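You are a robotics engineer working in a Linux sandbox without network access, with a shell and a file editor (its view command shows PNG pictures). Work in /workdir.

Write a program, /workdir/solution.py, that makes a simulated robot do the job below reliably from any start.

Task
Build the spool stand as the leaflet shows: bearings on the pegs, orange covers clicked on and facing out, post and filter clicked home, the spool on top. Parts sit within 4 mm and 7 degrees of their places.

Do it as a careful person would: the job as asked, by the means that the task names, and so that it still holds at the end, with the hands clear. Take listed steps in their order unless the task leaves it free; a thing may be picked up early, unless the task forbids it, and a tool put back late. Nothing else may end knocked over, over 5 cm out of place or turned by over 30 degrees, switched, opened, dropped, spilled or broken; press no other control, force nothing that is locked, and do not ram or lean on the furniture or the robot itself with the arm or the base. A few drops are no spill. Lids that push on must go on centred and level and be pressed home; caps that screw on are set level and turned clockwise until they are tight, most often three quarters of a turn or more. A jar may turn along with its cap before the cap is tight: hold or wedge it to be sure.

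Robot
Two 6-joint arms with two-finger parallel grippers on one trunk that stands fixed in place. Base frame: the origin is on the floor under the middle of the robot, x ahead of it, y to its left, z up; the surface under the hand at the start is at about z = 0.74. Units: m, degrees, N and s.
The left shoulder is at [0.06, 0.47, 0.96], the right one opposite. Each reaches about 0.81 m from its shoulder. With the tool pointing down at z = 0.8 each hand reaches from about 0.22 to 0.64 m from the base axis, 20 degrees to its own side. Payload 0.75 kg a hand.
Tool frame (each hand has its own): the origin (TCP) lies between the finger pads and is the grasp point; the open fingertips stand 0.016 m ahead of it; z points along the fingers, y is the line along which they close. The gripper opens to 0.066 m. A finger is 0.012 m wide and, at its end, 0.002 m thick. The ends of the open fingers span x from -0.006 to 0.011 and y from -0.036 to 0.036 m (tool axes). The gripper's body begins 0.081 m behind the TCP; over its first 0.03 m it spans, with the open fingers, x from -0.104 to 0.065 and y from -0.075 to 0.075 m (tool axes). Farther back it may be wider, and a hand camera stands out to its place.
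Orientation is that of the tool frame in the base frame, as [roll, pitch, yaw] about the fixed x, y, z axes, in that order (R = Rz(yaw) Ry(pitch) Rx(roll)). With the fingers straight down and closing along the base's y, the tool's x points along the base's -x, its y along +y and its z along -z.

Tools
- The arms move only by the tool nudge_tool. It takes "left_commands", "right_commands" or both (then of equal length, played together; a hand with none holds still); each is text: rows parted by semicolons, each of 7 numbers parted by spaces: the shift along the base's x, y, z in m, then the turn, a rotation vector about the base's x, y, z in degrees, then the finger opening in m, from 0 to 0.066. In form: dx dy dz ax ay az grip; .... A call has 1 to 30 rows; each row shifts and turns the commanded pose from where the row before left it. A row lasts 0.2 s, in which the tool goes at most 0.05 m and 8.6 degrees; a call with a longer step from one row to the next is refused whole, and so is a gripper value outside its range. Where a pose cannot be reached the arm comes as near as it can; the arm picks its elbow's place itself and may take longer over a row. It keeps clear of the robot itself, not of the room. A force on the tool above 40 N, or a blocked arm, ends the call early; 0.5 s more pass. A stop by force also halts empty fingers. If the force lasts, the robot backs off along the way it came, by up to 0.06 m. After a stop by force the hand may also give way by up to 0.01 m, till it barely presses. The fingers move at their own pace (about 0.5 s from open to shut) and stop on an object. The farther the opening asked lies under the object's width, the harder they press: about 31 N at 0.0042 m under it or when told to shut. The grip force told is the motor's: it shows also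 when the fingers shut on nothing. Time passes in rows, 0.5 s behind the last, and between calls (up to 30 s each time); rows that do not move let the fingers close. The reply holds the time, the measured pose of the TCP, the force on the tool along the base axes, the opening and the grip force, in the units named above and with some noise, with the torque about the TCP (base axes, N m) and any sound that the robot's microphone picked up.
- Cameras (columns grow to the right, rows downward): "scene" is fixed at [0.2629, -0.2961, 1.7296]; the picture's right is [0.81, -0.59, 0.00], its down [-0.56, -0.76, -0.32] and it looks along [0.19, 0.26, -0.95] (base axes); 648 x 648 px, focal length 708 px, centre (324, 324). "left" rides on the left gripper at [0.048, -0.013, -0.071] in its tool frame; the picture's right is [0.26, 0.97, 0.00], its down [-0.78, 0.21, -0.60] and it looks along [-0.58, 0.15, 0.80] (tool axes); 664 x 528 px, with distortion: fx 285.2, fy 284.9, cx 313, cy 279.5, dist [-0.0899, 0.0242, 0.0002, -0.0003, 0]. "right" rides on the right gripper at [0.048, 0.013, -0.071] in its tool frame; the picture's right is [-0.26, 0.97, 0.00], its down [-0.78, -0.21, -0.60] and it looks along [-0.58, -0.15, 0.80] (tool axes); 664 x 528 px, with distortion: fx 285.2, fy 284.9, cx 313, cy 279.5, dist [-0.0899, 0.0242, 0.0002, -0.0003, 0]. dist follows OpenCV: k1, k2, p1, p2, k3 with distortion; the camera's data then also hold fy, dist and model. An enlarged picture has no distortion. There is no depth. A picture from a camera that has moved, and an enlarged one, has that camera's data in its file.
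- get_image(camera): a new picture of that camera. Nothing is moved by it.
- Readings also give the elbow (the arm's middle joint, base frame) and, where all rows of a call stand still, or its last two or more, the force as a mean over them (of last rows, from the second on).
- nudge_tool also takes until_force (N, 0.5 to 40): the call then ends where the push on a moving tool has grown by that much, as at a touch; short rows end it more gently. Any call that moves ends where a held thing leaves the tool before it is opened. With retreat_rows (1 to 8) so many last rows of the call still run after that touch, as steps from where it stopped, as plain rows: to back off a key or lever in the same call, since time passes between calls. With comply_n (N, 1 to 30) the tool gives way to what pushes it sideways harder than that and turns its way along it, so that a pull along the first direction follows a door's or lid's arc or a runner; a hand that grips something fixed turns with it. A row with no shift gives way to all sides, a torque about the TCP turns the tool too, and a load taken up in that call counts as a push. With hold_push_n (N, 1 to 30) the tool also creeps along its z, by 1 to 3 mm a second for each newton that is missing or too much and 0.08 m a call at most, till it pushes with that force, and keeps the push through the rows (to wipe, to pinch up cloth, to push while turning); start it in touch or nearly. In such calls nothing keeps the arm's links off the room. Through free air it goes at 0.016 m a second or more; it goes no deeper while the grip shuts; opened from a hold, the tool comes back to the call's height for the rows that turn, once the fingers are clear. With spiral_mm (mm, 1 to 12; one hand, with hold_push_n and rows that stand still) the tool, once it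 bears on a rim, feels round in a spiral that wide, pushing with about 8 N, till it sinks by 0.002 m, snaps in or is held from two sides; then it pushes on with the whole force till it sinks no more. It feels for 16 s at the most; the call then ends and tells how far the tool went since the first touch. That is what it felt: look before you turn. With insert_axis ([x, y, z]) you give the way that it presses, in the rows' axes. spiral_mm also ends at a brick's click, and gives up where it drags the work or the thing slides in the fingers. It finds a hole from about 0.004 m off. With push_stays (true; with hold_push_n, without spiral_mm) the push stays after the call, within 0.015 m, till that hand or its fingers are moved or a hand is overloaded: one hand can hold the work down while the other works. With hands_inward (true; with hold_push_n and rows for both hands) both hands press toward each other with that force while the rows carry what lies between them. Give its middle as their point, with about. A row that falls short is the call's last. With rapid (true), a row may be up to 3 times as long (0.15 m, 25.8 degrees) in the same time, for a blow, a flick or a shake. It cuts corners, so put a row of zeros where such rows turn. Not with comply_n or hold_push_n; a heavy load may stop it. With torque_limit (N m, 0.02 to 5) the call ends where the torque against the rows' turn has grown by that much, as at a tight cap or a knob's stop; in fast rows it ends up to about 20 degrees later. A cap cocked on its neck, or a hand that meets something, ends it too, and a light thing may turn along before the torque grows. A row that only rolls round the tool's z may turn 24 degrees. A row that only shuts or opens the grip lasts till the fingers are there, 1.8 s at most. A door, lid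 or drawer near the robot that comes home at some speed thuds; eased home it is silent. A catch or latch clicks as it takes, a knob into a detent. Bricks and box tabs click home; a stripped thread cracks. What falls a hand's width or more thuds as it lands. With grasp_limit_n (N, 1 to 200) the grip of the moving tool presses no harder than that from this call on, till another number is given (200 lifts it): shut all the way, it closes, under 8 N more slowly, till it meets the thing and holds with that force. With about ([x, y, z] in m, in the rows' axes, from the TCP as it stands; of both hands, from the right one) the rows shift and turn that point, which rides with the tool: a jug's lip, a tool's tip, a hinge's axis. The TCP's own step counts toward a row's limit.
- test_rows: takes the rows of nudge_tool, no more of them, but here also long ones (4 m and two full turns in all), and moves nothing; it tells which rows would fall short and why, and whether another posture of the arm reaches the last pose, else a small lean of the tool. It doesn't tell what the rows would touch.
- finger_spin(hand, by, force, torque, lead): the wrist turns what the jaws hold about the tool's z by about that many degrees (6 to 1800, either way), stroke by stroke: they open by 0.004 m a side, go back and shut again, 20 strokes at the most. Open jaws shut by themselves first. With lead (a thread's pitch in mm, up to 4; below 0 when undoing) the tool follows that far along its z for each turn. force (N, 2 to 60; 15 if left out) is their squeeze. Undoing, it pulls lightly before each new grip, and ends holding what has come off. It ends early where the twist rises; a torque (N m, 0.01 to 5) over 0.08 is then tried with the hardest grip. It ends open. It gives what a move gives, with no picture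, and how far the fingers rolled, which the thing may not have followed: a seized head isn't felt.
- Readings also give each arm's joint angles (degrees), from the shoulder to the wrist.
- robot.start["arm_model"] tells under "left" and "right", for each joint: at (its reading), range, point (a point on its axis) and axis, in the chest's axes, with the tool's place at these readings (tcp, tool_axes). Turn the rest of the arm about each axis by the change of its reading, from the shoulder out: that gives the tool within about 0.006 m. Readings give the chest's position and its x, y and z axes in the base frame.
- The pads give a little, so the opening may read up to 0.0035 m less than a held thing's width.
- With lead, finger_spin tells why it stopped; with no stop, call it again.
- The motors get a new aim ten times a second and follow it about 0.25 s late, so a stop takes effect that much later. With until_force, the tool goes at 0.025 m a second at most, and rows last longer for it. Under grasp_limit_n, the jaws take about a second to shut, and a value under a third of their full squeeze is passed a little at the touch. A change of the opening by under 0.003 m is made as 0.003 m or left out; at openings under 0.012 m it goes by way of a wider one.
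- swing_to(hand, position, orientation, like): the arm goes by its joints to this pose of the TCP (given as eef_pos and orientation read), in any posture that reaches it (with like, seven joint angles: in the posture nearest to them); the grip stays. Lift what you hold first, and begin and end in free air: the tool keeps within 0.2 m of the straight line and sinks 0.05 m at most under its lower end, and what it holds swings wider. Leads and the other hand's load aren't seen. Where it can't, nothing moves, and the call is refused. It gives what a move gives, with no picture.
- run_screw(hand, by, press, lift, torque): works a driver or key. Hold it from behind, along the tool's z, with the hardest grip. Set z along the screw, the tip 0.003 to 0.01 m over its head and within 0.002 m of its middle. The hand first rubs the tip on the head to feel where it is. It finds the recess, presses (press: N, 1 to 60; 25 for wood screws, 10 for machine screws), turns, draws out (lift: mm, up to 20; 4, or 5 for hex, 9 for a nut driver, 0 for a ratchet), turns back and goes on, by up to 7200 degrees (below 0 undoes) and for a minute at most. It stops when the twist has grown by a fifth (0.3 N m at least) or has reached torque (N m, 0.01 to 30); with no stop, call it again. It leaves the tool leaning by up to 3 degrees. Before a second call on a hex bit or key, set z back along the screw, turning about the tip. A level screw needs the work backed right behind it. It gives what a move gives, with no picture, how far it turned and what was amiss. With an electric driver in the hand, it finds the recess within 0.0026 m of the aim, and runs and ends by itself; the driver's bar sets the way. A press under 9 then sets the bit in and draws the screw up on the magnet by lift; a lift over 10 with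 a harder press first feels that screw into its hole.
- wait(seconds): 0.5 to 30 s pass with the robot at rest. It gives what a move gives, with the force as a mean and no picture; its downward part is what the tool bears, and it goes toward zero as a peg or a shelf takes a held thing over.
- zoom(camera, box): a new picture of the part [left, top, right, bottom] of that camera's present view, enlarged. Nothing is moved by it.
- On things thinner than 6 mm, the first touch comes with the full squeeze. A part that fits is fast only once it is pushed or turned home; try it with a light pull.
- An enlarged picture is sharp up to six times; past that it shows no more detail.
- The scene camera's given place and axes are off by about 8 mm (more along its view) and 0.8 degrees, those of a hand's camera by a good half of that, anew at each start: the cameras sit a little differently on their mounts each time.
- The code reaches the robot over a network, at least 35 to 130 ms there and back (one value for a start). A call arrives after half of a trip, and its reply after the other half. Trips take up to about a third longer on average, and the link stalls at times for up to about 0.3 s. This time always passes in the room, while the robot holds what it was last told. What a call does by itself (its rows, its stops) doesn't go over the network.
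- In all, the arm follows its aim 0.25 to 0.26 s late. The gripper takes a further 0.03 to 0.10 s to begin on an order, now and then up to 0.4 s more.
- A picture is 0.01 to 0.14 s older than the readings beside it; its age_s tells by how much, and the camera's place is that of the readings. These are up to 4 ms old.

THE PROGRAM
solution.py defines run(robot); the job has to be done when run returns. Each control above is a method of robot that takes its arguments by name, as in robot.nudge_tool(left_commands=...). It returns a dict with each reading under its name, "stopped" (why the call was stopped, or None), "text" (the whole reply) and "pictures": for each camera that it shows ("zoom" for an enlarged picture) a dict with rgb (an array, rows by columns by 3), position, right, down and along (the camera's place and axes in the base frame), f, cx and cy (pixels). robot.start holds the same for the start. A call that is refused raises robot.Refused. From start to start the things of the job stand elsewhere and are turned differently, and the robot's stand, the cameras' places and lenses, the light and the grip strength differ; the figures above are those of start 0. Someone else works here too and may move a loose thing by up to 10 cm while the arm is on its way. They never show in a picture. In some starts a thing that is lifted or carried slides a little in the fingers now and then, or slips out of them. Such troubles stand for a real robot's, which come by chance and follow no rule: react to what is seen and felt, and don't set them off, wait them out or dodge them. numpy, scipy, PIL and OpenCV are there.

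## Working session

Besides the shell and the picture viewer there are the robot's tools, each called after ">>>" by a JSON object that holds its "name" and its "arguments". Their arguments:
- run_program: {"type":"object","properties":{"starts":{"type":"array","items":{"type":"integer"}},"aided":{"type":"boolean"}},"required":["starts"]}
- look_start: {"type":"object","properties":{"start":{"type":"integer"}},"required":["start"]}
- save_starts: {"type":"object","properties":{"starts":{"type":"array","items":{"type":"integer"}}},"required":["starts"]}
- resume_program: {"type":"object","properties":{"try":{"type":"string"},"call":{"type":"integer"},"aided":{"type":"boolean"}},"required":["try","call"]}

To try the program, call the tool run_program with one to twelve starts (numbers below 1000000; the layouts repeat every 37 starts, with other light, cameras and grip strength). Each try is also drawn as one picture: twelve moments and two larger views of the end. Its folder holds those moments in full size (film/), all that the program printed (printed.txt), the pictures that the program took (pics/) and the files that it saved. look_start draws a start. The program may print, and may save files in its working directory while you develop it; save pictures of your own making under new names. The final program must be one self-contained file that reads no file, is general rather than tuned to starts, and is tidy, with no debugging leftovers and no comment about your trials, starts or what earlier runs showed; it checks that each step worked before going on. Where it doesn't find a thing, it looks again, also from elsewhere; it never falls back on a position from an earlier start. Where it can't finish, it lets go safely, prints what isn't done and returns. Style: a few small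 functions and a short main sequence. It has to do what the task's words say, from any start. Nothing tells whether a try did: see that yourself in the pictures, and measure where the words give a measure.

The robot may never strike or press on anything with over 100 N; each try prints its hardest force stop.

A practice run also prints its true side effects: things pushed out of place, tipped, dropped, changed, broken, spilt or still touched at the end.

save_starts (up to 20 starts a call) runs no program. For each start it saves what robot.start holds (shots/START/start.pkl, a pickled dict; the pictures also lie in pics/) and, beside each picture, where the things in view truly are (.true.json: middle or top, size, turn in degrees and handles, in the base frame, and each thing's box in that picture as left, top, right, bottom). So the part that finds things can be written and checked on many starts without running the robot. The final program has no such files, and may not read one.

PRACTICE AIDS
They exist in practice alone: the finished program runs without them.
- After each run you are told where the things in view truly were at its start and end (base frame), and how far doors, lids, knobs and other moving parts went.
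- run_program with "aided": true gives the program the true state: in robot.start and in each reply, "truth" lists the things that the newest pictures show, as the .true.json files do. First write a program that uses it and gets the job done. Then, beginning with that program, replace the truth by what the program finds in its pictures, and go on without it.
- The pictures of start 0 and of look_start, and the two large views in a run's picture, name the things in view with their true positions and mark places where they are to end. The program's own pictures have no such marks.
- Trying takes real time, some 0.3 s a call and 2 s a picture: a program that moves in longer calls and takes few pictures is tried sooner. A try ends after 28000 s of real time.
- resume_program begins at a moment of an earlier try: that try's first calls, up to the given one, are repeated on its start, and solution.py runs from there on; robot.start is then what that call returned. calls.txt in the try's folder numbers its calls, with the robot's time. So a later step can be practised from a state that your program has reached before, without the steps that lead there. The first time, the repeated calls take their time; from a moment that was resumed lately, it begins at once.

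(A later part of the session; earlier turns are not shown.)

```bash
cd /workdir && cat src/h_arm.py src/i_cell.py
```

```text
# -------------------------------------------------------------------- arms

# How far each joint's aim has to lead it before it moves, and how far a move of it then scatters.
PLAY = np.array([0.15, 0.8, 0.4, 0.16, 0.18, 0.12])
SCATTER = np.array([0.1, 0.13, 0.2, 0.13, 0.2, 0.2])


class Arm:
    """One arm with its gripper and camera. Poses and joint angles are the true ones, as far as known."""

    def __init__(self, cell, name, side):
        self.cell, self.name, self.side = cell, name, side
        self.offsets = self.usual_offsets = np.zeros(6)
        self.held = self.grasp = self.table_colour = None
        self.opening, self.doubt = 66, 1.0
        self.read(cell.robot.start)
        self.aim = self.reading - sag(side, self.q)
        self.lens = {key: value for key, value in cell.robot.start['pictures'][name].items() if key != 'rgb'}
        self.mount = inv(self.pose) @ facing(self.lens['along'], self.lens['down'], 1000 * self.lens['position'])

    def read(self, reply):
        axes = Rotation.from_euler('xyz', reply[self.name + '_orientation'], degrees=True).as_matrix()
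        self.reading = backward(self.side, pose(1000 * np.array(reply[self.name + '_eef_pos']), axes))
        self.width, self.force = 1000 * reply[self.name + '_width'], np.array(reply[self.name + '_ft_force'])
        if self.held:
            self.held.pose = self.pose @ inv(self.grasp.tool)

    @property
    def q(self):
        return self.reading + self.offsets

    @property
    def pose(self):
        return forward(self.side, self.q)

    @property
    def other(self):
        return next(arm for arm in self.cell.arms if arm is not self)

    def correct(self, seen):
        """Take over the tool's pose as it was seen; that holds till the arm travels on."""
        self.offsets, self.doubt = backward(self.side, seen) - self.reading, 0.25
        if self.held:
            self.grasp = self.grasp.slipped(inv(self.held.pose) @ self.pose)

    def bodies(self, q=None):
        """Hand, forearm and what is held, now or at other joint angles."""
        chain = links(self.side, self.q if q is None else q)
        load = [Body(self.held.shape, chain[-1] @ inv(self.grasp.tool))] if self.held else []
        return [*hand(chain[-1], self.width), Body(WRIST, chain[3]), *load]

    def send(self, aims, rest=1):
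        """Lead the motors' aim through these joint angles; gives the last reply."""
        rows = []
        for aim in aims:
            for q in np.linspace(self.aim, aim, int(abs(aim - self.aim).max() / 4) + 2)[1:]:
                step = gap(forward(self.side, self.aim), forward(self.side, q))
                parts = int(max(norm(step[:3]) / 45, norm(step[3:]) / 8)) + 1
                rows += [step / parts] * parts
                self.aim = q
        rows = [' '.join(f'{v:.6f}' for v in (*row[:3] / 1000, *row[3:], self.opening / 1000)) for row in rows + [np.zeros(6)] * rest]
        for k in range(0, len(rows), 30):
            reply = self.cell.robot.nudge_tool(**{self.name + '_commands': ';'.join(rows[k:k + 30])})
            for arm in self.cell.arms:
                arm.read(reply)
            self.cell.snaps += any(sound in reply['text'] for sound in ('snap', 'click'))
            if reply['stopped']:
                self.aim = self.reading - sag(self.side, self.q)
                raise Trouble(f'the {self.name} arm was stopped: {reply["stopped"]}')
        if self.held and abs(self.width + 1 - self.grasp.width) > 4:
            raise Trouble(f'the {self.held.shape.name} has slipped in the {self.name} hand')
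        return reply

    def follow(self, stops, learn=1.0):
        """Go through these joint angles, leading each joint by its play, and learn from the miss."""
        aims, q = [], self.q
        for stop in stops:
            lead = PLAY * np.sign(np.round(stop - q, 2))
            aims += [q + lead, stop + lead]
            q = stop
        reply = self.send([aim - self.offsets - sag(self.side, aim) for aim in aims])
        self.aim = self.aim + learn * (lead != 0) * np.clip(self.q - q, -3, 3)
        return reply

    def slide(self, goal, learn=0.6):
        """Take the tool to a pose on a straight line."""
        start, step = self.pose, gap(self.pose, goal)
        n = int(max(norm(step[:3]) / 30, norm(step[3:]) / 10)) + 1
        return self.follow([backward(self.side, moved(start, step * (k + 1) / n)) for k in range(n)], learn)

    def settle(self, goal, tolerance, tries=8, spot=SAME, weights=np.diag([1, 1, 1, 0.6, 0.6, 0.6]), learn=0.4):
        """Bring a spot that rides with the tool close to a pose, each time with as few joints as will do."""
        for _ in range(tries):
            miss = weights @ gap(self.pose @ spot, goal)
            if norm(miss) < tolerance:
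                return True
            J = weights @ np.array([gap(self.pose @ spot, forward(self.side, self.q + 0.01 * e) @ spot) for e in np.eye(6)]).T / 0.01
            options = []
            for used in itertools.product((0, 1), repeat=6):
                step = np.linalg.solve((J * used).T @ (J * used) + 0.05 * np.eye(6), (J * used).T @ miss)
                options.append((norm(miss - J @ step) ** 2 + norm(J * used * SCATTER) ** 2, step))
            self.follow([self.q + min(options[1:], key=lambda o: o[0])[1]], learn)
        return norm(weights @ gap(self.pose @ spot, goal)) < tolerance

    def travel(self, goal):
        """Take the tool to a pose through free air, over what is in the way."""
        obstacles = self.cell.obstacles(self.held) + self.other.bodies()
        ends = self.q, backward(self.side, goal)
        margin = min(25, *(free - 0.3 * abs(free) - 1 for q in ends for free in [room(self.bodies(q), obstacles, 40)]))
        for first, second in sorted(itertools.product([0, 40, 90, 160, 240], repeat=2), key=sum):
            raised = [np.clip(backward(self.side, pose(lift * Z) @ T), *LIMITS.T) for lift, T in ((first, self.pose), (second, goal)) if lift]
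            stops = [ends[0], *raised, ends[1]]
            path = np.vstack([np.linspace(a, b, int(norm((b - a) * [1, 1, 1, 0.4, 0.4, 0.25]) / 1.5) + 2) for a, b in zip(stops, stops[1:])])
            if all(room(self.bodies(q), obstacles, 30) >= margin for q in np.r_[path[3::7], path]):
                self.offsets, self.doubt = self.usual_offsets, 1.0
                return self.follow(stops[1:])
        raise Trouble(f'the {self.name} arm has no free way')

    def grip(self, opening):
        self.opening = opening
        return self.send([], rest=3)

    def picture(self, points=None):
        """An undistorted picture, enlarged on some points."""
        frame = [0, 0, 664, 528]
        if points is not None:
            local = apply(inv(self.pose @ self.mount), points)
            rays = np.clip(local[:, :2] / np.maximum(local[:, 2:], 10), -1.3, 1.3)
            r2 = (rays ** 2).sum(1, keepdims=True)
            pixels = self.lens['f'] * rays * (1 + self.lens['dist'][0] * r2 + self.lens['dist'][1] * r2 ** 2)
            middle = np.clip((pixels.min(0) + pixels.max(0)) / 2 + [self.lens['cx'], self.lens['cy']], 40, [624, 488])
            half = np.maximum(np.ptp(pixels, axis=0) / 2 + 4, 55)
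            frame = np.clip(np.r_[middle - half, middle + half], 0, frame[2:] * 2).astype(int).tolist()
        return self.cell.robot.zoom(camera=self.name, box=frame)['pictures']['zoom']

    def learn_camera(self, pictures):
        """Learn the camera's tint from the table, and its true place from the open fingers."""
        self.table_colour = np.median(np.vstack([picture['rgb'][20:200].reshape(-1, 3) for picture in pictures[:2]]), 0)
        views = [View(picture, self.table_colour, self.mount, inv(self.mount), fingers(66)) for picture in pictures]
        own = Body(fingers(round(self.width)), SAME)
        own.pose = pose(align(views[0], [own], 14)[1])
        fit(views, [own], [Group([own], SAME, [6, 6, 6, 0.4, 0.4, 0.4])], 6)
        self.mount = inv(own.pose) @ self.mount

    def view(self, picture, reading):
        at = forward(self.side, reading + self.offsets) @ self.mount
        view = View(picture, self.table_colour, at, self.mount, fingers(round(self.width)))
        view.arm, view.reading = self, reading
        return view

    def look(self, points=None):
        return self.view(self.picture(points), self.reading)


# -------------------------------------------------------------------- cell

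STOCK = {BASE: 1, SPOOL: 1, LEAFLET: 1, RACK: 1, FRAME: 2, COVER: 2, FILTER: 1, BEARING: 4, POST: 1}
CARRIERS = {SPOOL: CHOCK, HELD_POST: HOLDER}
POSTS = [(330, 130, 1020), (420, 110, 980, 30), (400, 320, 1060, 30), (310, 340, 1000)]
FAR_POSTS = [(280, 200, 960, -10), (380, 0, 1000, 10), (520, 220, 1000, 20), (450, 520, 1020, 20)]
SLIPS = [[0, 0, shift, 0, swing, 0] for shift, swing in [(0, 0), (0, -8), (0, 8), (0, -16), (0, 16), (-4, 0), (4, 0)]]


def looking_down(side, x, y, z, pitch=3):
    return pose([x, -side * y, z]) @ turn(-pitch * Y) @ facing(-Z, Y)


def around(body, margin):
    return apply(body.pose, box(*zip(body.shape.low - margin, body.shape.high + margin)))


class Cell:
    """The robot and what it knows of the things on the table."""

    def __init__(self, robot):
        self.robot = robot
        self.arms = [Arm(self, 'left', -1), Arm(self, 'right', 1)]
        self.things, self.fixed, self.snaps = [], [STAND], 0
        self.base = Seat(BASE, None, SAME)
        self.seats = leaflet_steps(self.base)

    def arm(self, side):
        return self.arms[side > 0]

    def obstacles(self, *apart_from):
        return [body for body in self.things + self.fixed if body not in apart_from]

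    def stand(self):
        """The base and all that is on it."""
        return [seat.part for seat in [self.base, *self.seats] if seat.part]

    def park(self, arm):
        spot = looking_down(arm.side, 290, 400, 1040)
        if norm(gap(arm.pose, spot)) > 15:
            arm.opening = arm.opening if arm.held else 66
            arm.travel(spot)

    def look_round(self, arm, posts):
        """Views of the table from one hand; the first ones also show its camera's tint and true place."""
        shots = []
        for post in posts:
            arm.travel(looking_down(arm.side, *post))
            shots.append((arm.picture(), arm.reading))
        if arm.table_colour is None:
            arm.learn_camera([picture for picture, _ in shots])
        self.park(arm)
        return [arm.view(picture, reading) for picture, reading in shots]

    def survey(self, farther=False):
        """Look over the whole table and bring the list of things up to date."""
        for arm in self.arms:
            self.park(arm)
        views = [view for arm in self.arms for view in self.look_round(arm, POSTS + FAR_POSTS * farther)]
        calibrate(self.arms, views, 0.1 if self.things else 1)
        if self.base.part:
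            self.follow_stand(views)
        for body in self.loose(*STOCK):
            if body.shape is not LEAFLET and confirm(views, body, self.obstacles(body)) < body.shape.sure:
                self.things.remove(body)
        for usual, kind in itertools.product((True, False), STOCK):
            if self.missing(kind) and (usual or kind.pinches):
                self.search(views, kind, usual)
        self.base.part = self.base.part or next(iter(self.loose(BASE)), None)
        if self.fixed == [STAND] and self.loose(COVER) and self.loose(FRAME):
            leftmost = max(body.middle[1] for body in self.things if body.shape is not LEAFLET)
            self.fixed.append(Body(NEIGHBOUR, pose((leftmost + 110) * Y)))

    def follow_stand(self, views):
        """Find the base again, and see whether the last part put on it is still there."""
        base, *parts = self.stand()
        before = base.pose
        if confirm(views, base, self.obstacles(base)) < BASE.sure:
            base.pose = next((body.pose for share, body in find(views, BASE, BASE.rests, self.fixed) if share > BASE.sure), before)
        shift_all(parts, base.pose @ inv(before))

    def missing(self, kind):
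        return STOCK[kind] - sum(body.shape is kind for body in self.things)

    def search(self, views, kind, usual):
        """Note things of a kind that lie in the usual way, or else in any way on the table or on the base."""
        count, kind = self.missing(kind), HELD_POST if usual and kind is POST else kind
        rests = kind.rests[:1] if usual else [pose(height * Z) @ rest for rest in kind.rests for height in (0, 15)]
        for share, body in find(views, kind, rests, [body for body in self.obstacles() if body.shape is not CARRIERS.get(kind)])[:count]:
            if share > kind.sure:
                self.note(body, usual)

    def note(self, body, usual):
        if usual and body.shape in CARRIERS:
            carrier = CARRIERS[body.shape]
            at = body.pose if carrier is HOLDER else facing(Z, body.pose[:3, 2], [*body.pose[:2, 3], TABLE])
            self.things = [thing for thing in self.things if thing.shape is not carrier] + [Body(carrier, at)]
        self.things.append(Body(POST, body.pose @ pose(5.5 * Z)) if body.shape is HELD_POST else body)

    def loose(self, *kinds):
        taken = self.stand() + [arm.held for arm in self.arms]
        return [body for body in self.things if body.shape in kinds and body not in taken]

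    def observe(self, eyes, groups, points, reach):
        """Look at some points with one or both hands, and correct the groups, the hands and what they hold."""
        views = [arm.look(points) for arm in eyes]
        tips = [Body(view.fingers, arm.pose) for arm, view in zip(eyes, views)]
        loads = [arm.held for arm in eyes if arm.held]
        bodies = [*dict.fromkeys(body for group in groups for body in group.members), *loads]
        others = self.obstacles(*bodies) + tips + [Body(PALM, arm.pose) for arm in self.arms]
        for arm, view, tip in zip(eyes, views, tips):
            if arm.held:
                arm.held.pose = arm.pose @ inv(arm.grasp.squared())
                groups = [*groups, Group([arm.held], arm.pose @ PADS, [2, 0.3, 2, 0.7, 6, 0.7])]
                best_fit(view, arm.held, groups[-1], SLIPS, 4, others)
        for arm, view, tip in zip(eyes, views, tips):
            own = [body for body in (view, tip, arm.held) if body]
            groups = [*groups, Group(own, arm.pose, arm.doubt * np.array([5, 5, 5, 2, 2, 2]))]
            groups[-1].shift(-align(view, [body for body in bodies if body not in own], reach, bodies + others)[1])
        edges = fit(views, bodies + tips * (reach < 5), groups, min(reach, 5), others)
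        for arm, tip in zip(eyes, tips):
            arm.correct(tip.pose)
        return edges
```

```bash
cd /workdir && cat src/j_skills.py
```

```text
# ------------------------------------------------------------------ skills

def check_hold(arm):
    """Look how the part really sits in the fingers."""
    if support(arm.cell.observe([arm], [], around(arm.held, 8), 2), arm.held) < 0.35:
        raise Trouble(f'the {arm.held.shape.name} sits askew in the {arm.name} hand')


def withdraw(arm, opening):
    """Open the fingers and take them straight back."""
    arm.held = None
    arm.grip(min(66, opening))
    arm.slide(backed(arm.pose, 45))


def take(arm, part, grasp, look):
    """Bring the open fingers round a part by sight, and shut them."""
    arm.opening = grasp.opening
    arm.travel(backed(grasp.on(part), 50))
    for distance, reach in ((22, 18), (0, 5), (0, 2)):
        if support(look(reach), part) < 0.35:
            raise Trouble(f'the {part.shape.name} is not where it was')
        if norm(gap(arm.pose, backed(grasp.on(part), distance))[:3]) > 4:
            arm.slide(backed(grasp.on(part), distance))
        arm.settle(backed(grasp.on(part), distance), 1.2, 3)
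    arm.grip(0)
    if grasp.twist and arm.width > grasp.width + 2:
        arm.held, arm.grasp = part, Grasp(inv(part.pose) @ arm.pose, arm.width + 1)
    if abs(arm.width + 1 - grasp.width) > 3:
        raise Trouble(f'the grip on the {part.shape.name} missed')
    arm.held, arm.grasp = part, Grasp(grasp.tool, grasp.width)


def pick(arm, part, grasp):
    cell = arm.cell
    cell.park(arm.other)
    both = [part] + [holder for holder in cell.loose(HOLDER) if norm(holder.pose[:3, 3] - part.pose[:3, 3]) < 15]
    take(arm, part, grasp, lambda reach: cell.observe(
        [arm], [Group(both, pose(part.middle), [6, 6, 0.5, 0.5, 0.5, 6])], np.vstack([around(body, reach + 3) for body in both]), reach))
    arm.slide(pose(20 * Z) @ arm.pose)
    arm.slide(pose(35 * Z) @ arm.pose)
    check_hold(arm)


def hand_over(giver, grasp):
    cell, taker, part = giver.cell, giver.other, giver.held
    cell.park(taker)
    giver.travel(meeting(part.shape, giver.side, giver.grasp, grasp, cell.obstacles(part))[1] @ giver.grasp.tool)
    take(taker, part, grasp, lambda reach: cell.observe([taker, giver], [], around(part, reach + 15), reach))
    withdraw(giver, giver.grasp.opening)
    cell.park(giver)
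    check_hold(taker)


def set_down(arm):
    """Put the held part on a free spot of the table, as nearly at rest as the grasp allows."""
    part, own, options = arm.held, inv(arm.grasp.tool), []
    for pitch, yaw in itertools.product(range(-60, 61, 15), range(-90, 91, 45)):
        T = turn(yaw * Z) @ turn(pitch * Y) @ facing(-Z, Y)
        foot, lowest = bottom([Body(part.shape, T @ own)]), bottom([Body(part.shape, T @ own), *hand(T, 66)])
        tilt = min(angle((T @ own @ twin)[2, :3], rest[2, :3]) + 5 * k
                   for k, rest in enumerate(part.shape.rests) for twin in part.shape.twins)
        for x, y in itertools.product(range(300, 520, 30), range(-420, 300, 30)):
            spot = pose([x, y, TABLE + 2 - lowest]) @ T
            options.append((posture(arm.side, spot) + (tilt + foot - lowest) / 10 + np.hypot(x - 380, y) / 200, spot))
    spot = choose(cheapest(options, lambda T: crowding(clearance(
        [Body(part.shape, T @ own), *hand(T, 66)], arm.cell.obstacles(part), 80) / 10), 1), f'set the {part.shape.name} down')
    arm.cell.park(arm.other)
    arm.travel(pose(45 * Z) @ spot)
    arm.slide(spot)
    withdraw(arm, arm.grasp.opening)


def fetch(cell, seat):
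    """Get a part into a hand, in a grasp that suits its seat; gives that hand."""
    if not any(arm.held for arm in cell.arms):
        holds = {part: {side: picks(side, part, cell.obstacles(part)) for side in (1, -1)} for part in cell.loose(seat.kind)}
        easiest = [(own[0][0], (part, side, own[0][1])) for part in holds for side, own in holds[part].items() if own]
        part, *plain = choose(sorted(easiest, key=lambda o: o[0]), f'pick up a {seat.kind.name}')
        side, grasp, *_ = route(holds[part], seat, cell.obstacles(part))[1] or plain
        pick(cell.arm(side), part, grasp)
    for _ in range(5):
        arm = next(arm for arm in cell.arms if arm.held)
        way = route({arm.side: [(0, arm.grasp)]}, seat, cell.obstacles(arm.held))[1]
        if way is None:
            break
        if way[2] is None:
            return arm
        hand_over(arm, way[2])
    set_down(next(arm for arm in cell.arms if arm.held))
    raise Trouble(f'the {seat.kind.name} has to be taken in another way')


def watch(arm, seat):
    """Take the free hand's camera to where it sees a seat well, and from another side than the working hand's."""
    cell, worker = arm.cell, arm.other
    ready = Body(seat.kind, seat.goal(seat.depth + 2))
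    tool = ready.pose @ worker.grasp.tool
    working = [body for T in (tool, backed(tool, 60), seat.goal() @ worker.grasp.tool) for body in hand(T, worker.width)]
    middle, others = seat.goal(seat.depth / 2)[:3, 3], cell.obstacles(worker.held, seat.on.part)
    own_ray = unit(middle - (tool @ worker.mount)[:3, 3])
    options = []
    for heading, slope, distance in itertools.product(range(0, 360, 15), (15, 27, 40), (210, 280, 360, 450)):
        ray = (turn(heading * Z) @ turn(slope * Y))[:3, 0]
        T = facing(ray, -Z, middle - distance * ray) @ turn(15 * arm.side * Z) @ inv(arm.mount)
        options.append((strain(arm.side, T) + 3 * (ray @ own_ray) ** 2 + distance / 200, T))

    def extra_cost(T):
        return 8 * hidden(ready, (T @ arm.mount)[:3, 3], others + working[:2]) + crowding(room(hand(T, 66), others + working, 50) - 35)
    arm.opening = 66
    arm.travel(choose(cheapest(options, extra_cost, 1), f'watch the {seat.kind.name}'))


def loose_stand(cell, spread=4):
    """The ways in which the stand and the parts on it may have moved."""
    groups = [Group(cell.stand(), cell.base.part.pose, [spread, spread, 0, 0, 0, spread / 2])]
    for seat in cell.seats:
        if seat.part and (seat.kind is FRAME or not seat.done):
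            groups.append(Group([seat.part, *(s.part for s in cell.seats if s.on is seat and s.part)], seat.part.pose, seat.play))
            if seat.done:
                groups[-1].total = off = gap(SAME, inv(seat.goal()) @ seat.part.pose)
                groups[-1].move(np.clip(off / seat.play, -2.5, 2.5) * seat.play - off)
    return groups


def sight_stand(arm, spread, points, reach):
    """Look with one hand at where the stand is."""
    cell = arm.cell
    if support(cell.observe([arm], loose_stand(cell, spread), points, reach), cell.base.part) < 0.3:
        raise Trouble('the base is not where it was')


def offer(arm, seat):
    """Bring the held part close in front of its seat, with the other hand watching."""
    cell, part = arm.cell, arm.held
    twins = [(0, arm.grasp.twin(twin)) for twin in part.shape.twins]
    arm.grasp = choose(placings(arm.side, twins, seat, cell.obstacles(part), 1), f'offer the {part.shape.name}')
    part.pose = arm.pose @ inv(arm.grasp.tool)
    cell.park(arm.other)
    arm.travel(pose(45 * Z) @ seat.goal(seat.depth + 8) @ arm.grasp.tool)
    sight_stand(arm, 8, None, 20)
    watch(arm.other, seat)
    arm.slide(seat.goal(seat.depth + 6) @ arm.grasp.tool)
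    sight_stand(arm.other, 0.5, around(cell.base.part, 10), 16)


def gauge(arm, seat, part, reach):
    """Look with both hands at how a part stands to its seat; gives how far it is out and aside."""
    points = np.r_[around(part, reach + 4), around(Body(seat.kind, seat.goal()), reach + 12)]
    if support(arm.cell.observe([arm, arm.other], loose_stand(arm.cell), points, reach), part) < 0.3:
        raise Trouble(f'the {seat.kind.name} is not where it should be')
    return seat.miss(part)


def aim_at(arm, seat, out, tolerance, tries):
    lever = max(0.4, np.radians(seat.kind.radius))
    way = seat.on.part.pose[:3, 2]
    weights = np.diag([1, 1, 1, lever, lever, lever])
    weights[:3, :3] -= 0.5 * np.outer(way, way)
    lifted = max(0, seat.on.miss(seat.on.part)[0] - 0.7) if seat.on.kind is FRAME else 0
    arm.settle(pose(-lifted * Z) @ seat.goal(out), tolerance, tries, inv(arm.grasp.tool), weights, 0.4 if out > seat.depth else 0.1)


def start_in(arm, seat):
    """Line the held part up with its seat and feed it in by small steps, till the cameras show that it stays in."""
    inside = 0
    for step in range(24):
        out, aside = gauge(arm, seat, arm.held, 3 if step else 4)
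        inside = inside + 1 if out < seat.bite and aside < 1.6 else 0
        if inside == 2:
            return
        if out > seat.depth + 4.5 or aside > 3:
            arm.slide(seat.goal(seat.depth + 3) @ arm.grasp.tool)
            aim_at(arm, seat, seat.depth + 3, 1, 4)
        elif aside > (1.0 if out > seat.depth + 2 else 1.6):
            aim_at(arm, seat, seat.depth + 0.5, 0.7, 6)
        else:
            aim_at(arm, seat, out - 2.5, 0.8, 2)
    raise Trouble(f'the {seat.kind.name} does not go in')


def press(arm, seat):
    """Push the held part down, harder and harder, till it snaps in."""
    snaps = arm.cell.snaps
    for out in range(6, -25, -4):
        arm.slide(seat.goal(out) @ arm.grasp.tool, 0)
        gauge(arm, seat, arm.held, 3)
        if arm.cell.snaps > snaps:
            return
    raise Trouble(f'the {seat.kind.name} does not snap in')


def place(arm, seat):
    """Put the held part into its seat and let go of it."""
    part = arm.held
    offer(arm, seat)
    try:
        start_in(arm, seat)
        if seat.kind in (POST, FILTER):
            press(arm, seat)
        elif seat.kind in (FRAME, SPOOL):
            for out in (seat.bite / 2, -2):
                arm.slide(seat.goal(out) @ arm.grasp.tool, 0)
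    except Trouble:
        arm.slide(seat.goal(seat.depth + 8) @ arm.grasp.tool)
        raise
    arm.slide(arm.pose, 0)
    seat.part = part
    withdraw(arm, arm.grasp.width + (13 if seat.kind is COVER else 8))


def check_seated(arm, seat):
    """Make sure that a part that was let go is in its seat; if not, it counts as loose again."""
    try:
        out, aside = gauge(arm, seat, seat.part, 4)
        if out > seat.stop + 3 or aside > 3:
            raise Trouble(f'the {seat.kind.name} has not stayed in its seat')
    except Trouble:
        seat.part = None
        raise


def pinches(cell, seat, x, places):
    """Pinch a frame together with the part on its peg at x, at each (aside, deep) in turn; gives the widths.

    The stand is too light to push against, so the force has to stay between the fingers.
    """
    frame, part = seat.on.part, seat.part
    options = [(posture(arm.side, frame.pose @ tips @ inv(PADS)), (arm, tips))
               for arm in cell.arms for swing in range(-60, 61, 15) for sign in (1, -1)
               for tips in [pose(x * X) @ turn(swing * Z) @ facing(-Y, sign * Z)]]
    arm, tips = choose(cheapest(options, lambda o: access(
        o[0].side, frame.pose @ o[1] @ inv(PADS), 40, cell.obstacles(*cell.stand())), 1), f'pinch the {seat.kind.name}')
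    cell.park(arm.other)
    thick = apply(inv(frame.pose) @ part.pose, part.shape.corners)[:, 2].max()
    arm.opening = thick + 12

    def tool(aside, deep):
        return frame.pose @ pose((thick / 2 - 1) * Z) @ tips @ pose([aside - 3.6, 0, deep - 16])
    arm.travel(tool(0, -42))
    sight_stand(arm, 4, around(frame, 30), 12)
    arm.slide(tool(0, -18))
    for aside, deep in places:
        sight_stand(arm, 4, around(frame, 15), 4)
        arm.slide(tool(aside, -7))
        arm.slide(tool(aside, deep))
        arm.settle(tool(aside, deep), 1, 3)
        arm.grip(0)
        thick = arm.width + 1
        arm.grip(thick + 13)
        arm.slide(backed(arm.pose, 7 + deep))
        yield arm, thick


def squeeze_bearing(cell, seat):
    """Pinch a bearing flush with its peg's tip, then walk it home with pinches left and right of the peg."""
    for arm, thick in pinches(cell, seat, seat.at[0, 3], [(0, 4)] + [(10.5, 0), (-10.5, 0)] * 5):
        seat.part.pose = seat.goal(max(0, thick - 14.2))
        if thick < 14.8:
            break
    arm.slide(backed(arm.pose, 40))
    if thick < 11:
        seat.part = None
    if not 11 < thick < 16:
        raise Trouble('the bearing is not home on its peg')


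def squeeze_cover(cell, seat):
    """Pinch a cover midway between its pegs till it snaps on."""
    snaps = cell.snaps
    for arm, thick in pinches(cell, seat, 0, [(0, 4), (0, 2), (0, 7), (12, 4), (-12, 4)]):
        if thick < 24.6 or cell.snaps > snaps:
            break
    arm.slide(backed(arm.pose, 40))
    if thick < 22:
        seat.part = None
    if not 22 < thick < 25.1:
        raise Trouble('the cover has not snapped on')
```

```bash
cd /workdir && cat src/k_main.py dev/dbg2.py mk.sh lg.sh sh.py
```

```text
# -------------------------------------------------------------------- main

def mount(cell, seat):
    """Do what is left to do for one seat."""
    if not seat.part:
        arm = fetch(cell, seat)
        place(arm, seat)
        check_seated(arm, seat)
    if seat.kind is BEARING:
        squeeze_bearing(cell, seat)
    if seat.kind is COVER:
        squeeze_cover(cell, seat)
    if seat.kind is not FRAME:
        seat.part.pose = seat.goal()
    seat.done = True


def free_hands(cell, keep):
    """Take the hands clear after a trouble; a part stays in a hand only if it is to be kept and sits well."""
    for arm in sorted(cell.arms, key=lambda arm: bool(arm.held)):
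        with contextlib.suppress(Trouble):
            arm.grip(arm.opening)
        if not arm.held or arm.width < 3 or arm.other.held:
            withdraw(arm, arm.width + 12 if arm.opening == 0 else arm.opening)
            continue
        arm.grasp.width = arm.width + 1
        arm.slide(pose(40 * Z) @ arm.pose)
        with contextlib.suppress(Trouble):
            if keep:
                check_hold(arm)
                continue
        set_down(arm)


def persist(cell, step, *subjects, tries=8):
    """Try a step till it works, with a fresh look over the table after each failure."""
    for attempt in range(tries):
        try:
            if attempt:
                free_hands(cell, keep=attempt % 3)
                cell.survey(farther=any(map(cell.missing, STOCK)))
            step(cell, *subjects)
            return True
        except (Trouble, cell.robot.Refused) as trouble:
            print(f'Trying again: {trouble}.')
    return False


def take_stock(cell):
    if not cell.things:
        cell.survey()
    for kind in filter(cell.missing, STOCK):
        raise Trouble(f'a {kind.name} is not in sight')


def run(robot):
    cell = Cell(robot)
    persist(cell, take_stock, tries=3)
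    if cell.base.part:
        all(persist(cell, mount, seat) for seat in cell.seats if not seat.done)
    with contextlib.suppress(Trouble, robot.Refused):
        if any(arm.held for arm in cell.arms):
            free_hands(cell, keep=False)
        for arm in cell.arms:
            cell.park(arm)
    left = [seat.kind.name for seat in cell.seats if not seat.done]
    print(f'Not done: {", ".join(left)}.' if left else 'The spool stand is built.')

# ---- development harness
import pickle, io, time, base64, traceback, sys
cv2.setNumThreads(1); np.set_printoptions(suppress=True, precision=1, linewidth=220)
LOG = open('log.txt', 'w'); T0 = time.process_time(); NPIC = [0]; G = globals(); LAST = {}
def log(*a): print('%4d %5.0f' % (LAST.get('n', 0), time.process_time() - T0), *a, file=LOG, flush=True)
class Proxy:
    def __init__(s, r): s.r = r; s.start = r.start; s.Refused = r.Refused
    def __getattr__(s, k):
        def f(**kw):
            rep = getattr(s.r, k)(**kw); LAST['n'] = LAST.get('n', 0) + 1
            if k == 'zoom': LAST['zoom'] = LAST.get('zoom', 0) + 1
            if 'truth' in rep and k in ('zoom', 'get_image'): LAST['truth'] = rep['truth']
            if k not in ('zoom', 'get_image'):
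                for l in rep['text'].split('\n'):
                    if 'joints allow' not in l and not l.startswith(('t:', 'stops so', 'left_', 'right_', 'chest', 'left joints', 'right joints', 'left joint', 'right joint')) and l.strip(): log('   >', l[:200])
            return rep
        return f
def overlay(view, edges):
    im = np.ascontiguousarray((np.clip(view.rgb * .62, 0, 1) ** .7 * 255).astype(np.uint8))
    for e in edges:
        if e.view is not view or not e.count: continue
        world, off, w, _ = e.match(0.3)
        for u, k in zip(view.project(world)[0], w):
            cv2.circle(im, tuple(int(round(a * 16)) for a in np.clip(u, -999, 9999)), 14, (255, 0, 255) if k > .4 else (0, 0, 255), -1, cv2.LINE_AA, 4)
    return im
def show(edges, groups, what):
    NPIC[0] += 1; name = 'f%03d' % NPIC[0]; views = list(dict.fromkeys(e.view for e in edges))[:2]
    if views:
        ims = [overlay(v, edges) for v in views]; h = max(i.shape[0] for i in ims)
        cv2.imwrite(name + '.jpg', np.hstack([np.pad(i, ((0, h - len(i)), (0, 0), (0, 0))) for i in ims])[..., ::-1], [1, 88])
    log('  fit', name, what, ' '.join('%s %.2f' % (getattr(b.shape, 'name', 'fing')[:3], support(edges, b)) for b in dict.fromkeys(e.body for e in edges)),
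        *['%s%s' % ('+'.join(getattr(m, 'arm', None) and m.arm.name[0].upper() or getattr(m.shape, 'name', 'f')[:3] for m in g.members[:1]), str(g.total).replace('  ', ' ')) for g in groups if abs(g.total).max() > .8])
_fit = fit
def fit(views, bodies, groups, reach, others=()):
    edges = _fit(views, bodies, groups, reach, others); caller = sys._getframe(1).f_code.co_name
    if caller in ('observe', 'learn_camera'): show(edges, groups, '')
    return edges
_observe = Cell.observe
def observe(cell, *a):
    if not LAST.get('replay'): dump((cell, a), 'obs_%03d_%d_%d.pkl' % (NPIC[0] + 1, LAST.get('zoom', 0), LAST['n']))
    r = _observe(cell, *a)
    if 'truth' in LAST: pickle.dump((LAST['truth'], [(e.side, e.reading, e.offsets, e.usual_offsets) for e in a[0]], cell.base.part.pose), open('true_%03d.pkl' % NPIC[0], 'wb'))
    return r
Cell.observe = observe
MOVES = open('moves.txt', 'w'); _send = Arm.send
def send(s, aims, *a, **k):
    before = s.reading; r = _send(s, aims, *a, **k)
    print(s.side, int(bool(s.held) and s.held.shape is SPOOL), *np.r_[before, s.aim, s.reading, s.force].round(3), file=MOVES, flush=True); return r
Arm.send = send
def wrap(owner, name, after=None):
    f = getattr(owner, name) if owner else G[name]
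    def g(*a, **k):
        r = f(*a, **k)
        after(r, *a)
        return r
    setattr(owner, name, g) if owner else G.__setitem__(name, g)
wrap(Arm, 'travel', lambda r, s, goal: log(' travel', s.name, goal[:3, 3], 'miss', gap(goal, s.pose), 'q', s.q.round()))
wrap(Arm, 'slide', lambda r, s, goal, *a: log(' slide', s.name, goal[:3, 3], 'miss', gap(goal, s.pose), 'F', s.force))
wrap(Arm, 'settle', lambda r, s, goal, tol, tries=8, spot=SAME, *a: log(' settle', s.name, r, 'miss', gap(goal, s.pose @ spot), 'F', s.force))
wrap(Arm, 'grip', lambda r, s, o: log(' grip', s.name, o, '%.1f' % s.width, 'F', s.force))
def gdesc(g): return 'None' if g is None else 'at %s z %s y %s w %.0f tw %s' % (g.tool[:3, 3], g.tool[:3, 2], g.tool[:3, 1], g.width, g.twist)
wrap(None, 'route', lambda r, h, seat, *a: log('route', seat.kind.name, '%.1f' % r[0], *([r[1][0], gdesc(r[1][1]), '=>', gdesc(r[1][2])] if r[1] else [])))
wrap(None, 'check_hold', lambda r, arm: log('  hold', arm.name, gdesc(arm.grasp)))
wrap(None, 'calibrate', lambda r, arms, v, d: log('offsets', *[a.offsets for a in arms]))
wrap(None, 'gauge', lambda r, arm, seat, part, reach: log('MISS', gap(seat.at, inv(seat.on.part.pose) @ part.pose), 'tilt %.0f %.0f' % (angle(part.pose[:3, 2], Z), angle(seat.on.part.pose[:3, 2], Z))))
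def idx(seat): return CELL[0].seats.index(seat)
CELL = []
wrap(None, 'fetch', lambda r, cell, seat: save(cell, 'held%d' % idx(seat)))
wrap(None, 'start_in', lambda r, arm, seat: save(arm.cell, 'in%d' % idx(seat)))
wrap(None, 'mount', lambda r, cell, seat: (log('DONE', idx(seat), seat.kind.name), save(cell, 'done%d' % idx(seat))))
def after_survey(r, cell, *a):
    log('SURVEY', *['%s%s' % (b.shape.name[:4], b.middle.round()) for b in cell.things if b not in cell.stand()[1:]]); save(cell, 'survey')
wrap(Cell, 'survey', after_survey)
wrap(None, 'find', lambda r, views, kind, rests, known: log('  find', kind.name, len(rests), *['%.2f%s' % (s, b.middle.round()) for s, b in r[:6]]))
wrap(None, 'set_down', lambda r, arm: log('SET DOWN', arm.name))
_calibrate = calibrate
def calibrate(arms, views, doubt):
    if not LAST.get('replay'): dump((arms[0].cell, [(v.arm.side, v.reading) for v in views]), 'sur_%d_%d.pkl' % (LAST['zoom'] - len(views), LAST['n']))
    return _calibrate(arms, views, doubt)
MAXT = [99]
def _init(s, m):
    Exception.__init__(s, m); log('TROUBLE', m, '<', sys._getframe(1).f_code.co_name, '<', sys._getframe(2).f_code.co_name); tru(); MAXT[0] -= 1
    if MAXT[0] == 0: save(CELL[0], 'stop'); snap(CELL[0], None); raise RuntimeError('dev stop')
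Trouble.__init__ = _init
_Cell = Cell.__init__
def _cell(s, robot):
    if STATE: s.__dict__.update(load(robot).__dict__); [setattr(a, 'cell', s) for a in s.arms]
    else: _Cell(s, robot)
    CELL.append(s)
Cell.__init__ = _cell
experiment = run
def tru(names=None):
    for t in LAST.get('truth', []):
        if names is None or any(n in t['name'] for n in names): log('   T', t['name'], np.array(t['centre']) * 1e3, t.get('yaw'), t.get('tilt'), t.get('foot_top_z'))
class Pk(pickle.Pickler):
    def persistent_id(s, o):
        if isinstance(o, Proxy): return 'ROBOT'
        if isinstance(o, (Shape, type)) or o is STAND: return next((k for k, v in G.items() if v is o), None)
def dump(what, name):
    b = io.BytesIO(); Pk(b).dump(what); open(name, 'wb').write(b.getvalue())
def save(cell, tag): dump(cell, 'state_%s_%d.pkl' % (tag, LAST['n']))
def undump(robot, data):
    class Up(pickle.Unpickler):
        def persistent_load(s, k): return robot if k == 'ROBOT' else G[k]
    return Up(io.BytesIO(data)).load()
def load(robot):
    cell = undump(robot, base64.b64decode(STATE)); LAST['n'] = STATE_N
    if isinstance(cell, tuple): cell = cell[0]
    cell.__dict__.setdefault('snaps', 0)
    for a in cell.arms:
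        if not hasattr(a, 'doubt'): a.doubt, a.usual_offsets, a.aim = 1., a.offsets, a.aim - a.sag - sag(a.side, a.q)
    for a, b in zip(cell.seats, leaflet_steps(cell.base)): a.__dict__.update({k: v for k, v in b.__dict__.items() if k not in ('on', 'part', 'done')}, done=a.__dict__.get('done', bool(a.part)))
    return cell
def run(robot):
    robot = Proxy(robot)
    try: experiment(robot)
    except Exception as e: log('dev stop' if 'dev stop' in str(e) else traceback.format_exc()); print(repr(e))
def snap(cell, points, names=None):
    ims = [overlay(a.look(points), []) for a in cell.arms]; tru(names); h = max(i.shape[0] for i in ims)
    NPIC[0] += 1; log('  snap f%03d' % NPIC[0])
    cv2.imwrite('f%03d.jpg' % NPIC[0], np.hstack([np.pad(i, ((0, h - len(i)), (0, 0), (0, 0))) for i in ims])[..., ::-1], [1, 88])
#!/bin/bash
# mk.sh experiment.py [state.pkl]
cd /workdir; cat src/*.py dev/dbg2.py dev/$1 > solution.py
if [ -n "$2" ]; then python3 - "$2" >> solution.py <<'EOP'
import sys,base64
print('\nSTATE=%r\nSTATE_N=%s'%(base64.b64encode(open(sys.argv[1],'rb').read()).decode(),sys.argv[1][:-4].split('_')[-1]))
EOP
else echo -e "\nSTATE=None" >> solution.py; fi
python3 -c "import ast;ast.parse(open('solution.py').read())"
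#!/bin/bash
# lg.sh RUN[_startS] [from] [to] [all]: condensed log
f=$(ls -d /workdir/runs/$1*|head -1)/log.txt
if [ -n "$4" ]; then pat="joints allow\|stops so\|   T "; else pat="joints allow\|stops so\|settle\|  fit\|slide\|travel\|  hold\|   T \|  find"; fi
grep -v "$pat" $f | awk -v a=${2:-0} -v b=${3:-99999} '($1+0>=a && $1+0<=b) || $1+0==0' | sed 's/  */ /g' | cut -c1-${W:-170}
import sys,glob,cv2,numpy as np
d='v' if sys.argv[1]=='v' else sorted(glob.glob('runs/%s*'%sys.argv[1]))[0]; ims=[cv2.imread('%s/f%03d.jpg'%(d,int(k))) for k in sys.argv[3:]]; H=int(sys.argv[2])
ims=[cv2.resize(i,None,fx=H/len(i),fy=H/len(i),interpolation=cv2.INTER_AREA) for i in ims]
rows=[[]]
for i,k in zip(ims,sys.argv[3:]):
    cv2.putText(i,k,(4,16),0,.55,(0,255,255),2)
    if rows[-1] and sum(a.shape[1] for a in rows[-1])+i.shape[1]>1500: rows.append([])
    rows[-1].append(i[:H] if len(i)>=H else np.pad(i,((0,H-len(i)),(0,0),(0,0))))
rows=[np.hstack(r) for r in rows]; W=max(r.shape[1] for r in rows)
cv2.imwrite('v/a.png',np.vstack([np.pad(r,((0,0),(0,W-r.shape[1]),(0,0))) for r in rows]))
```

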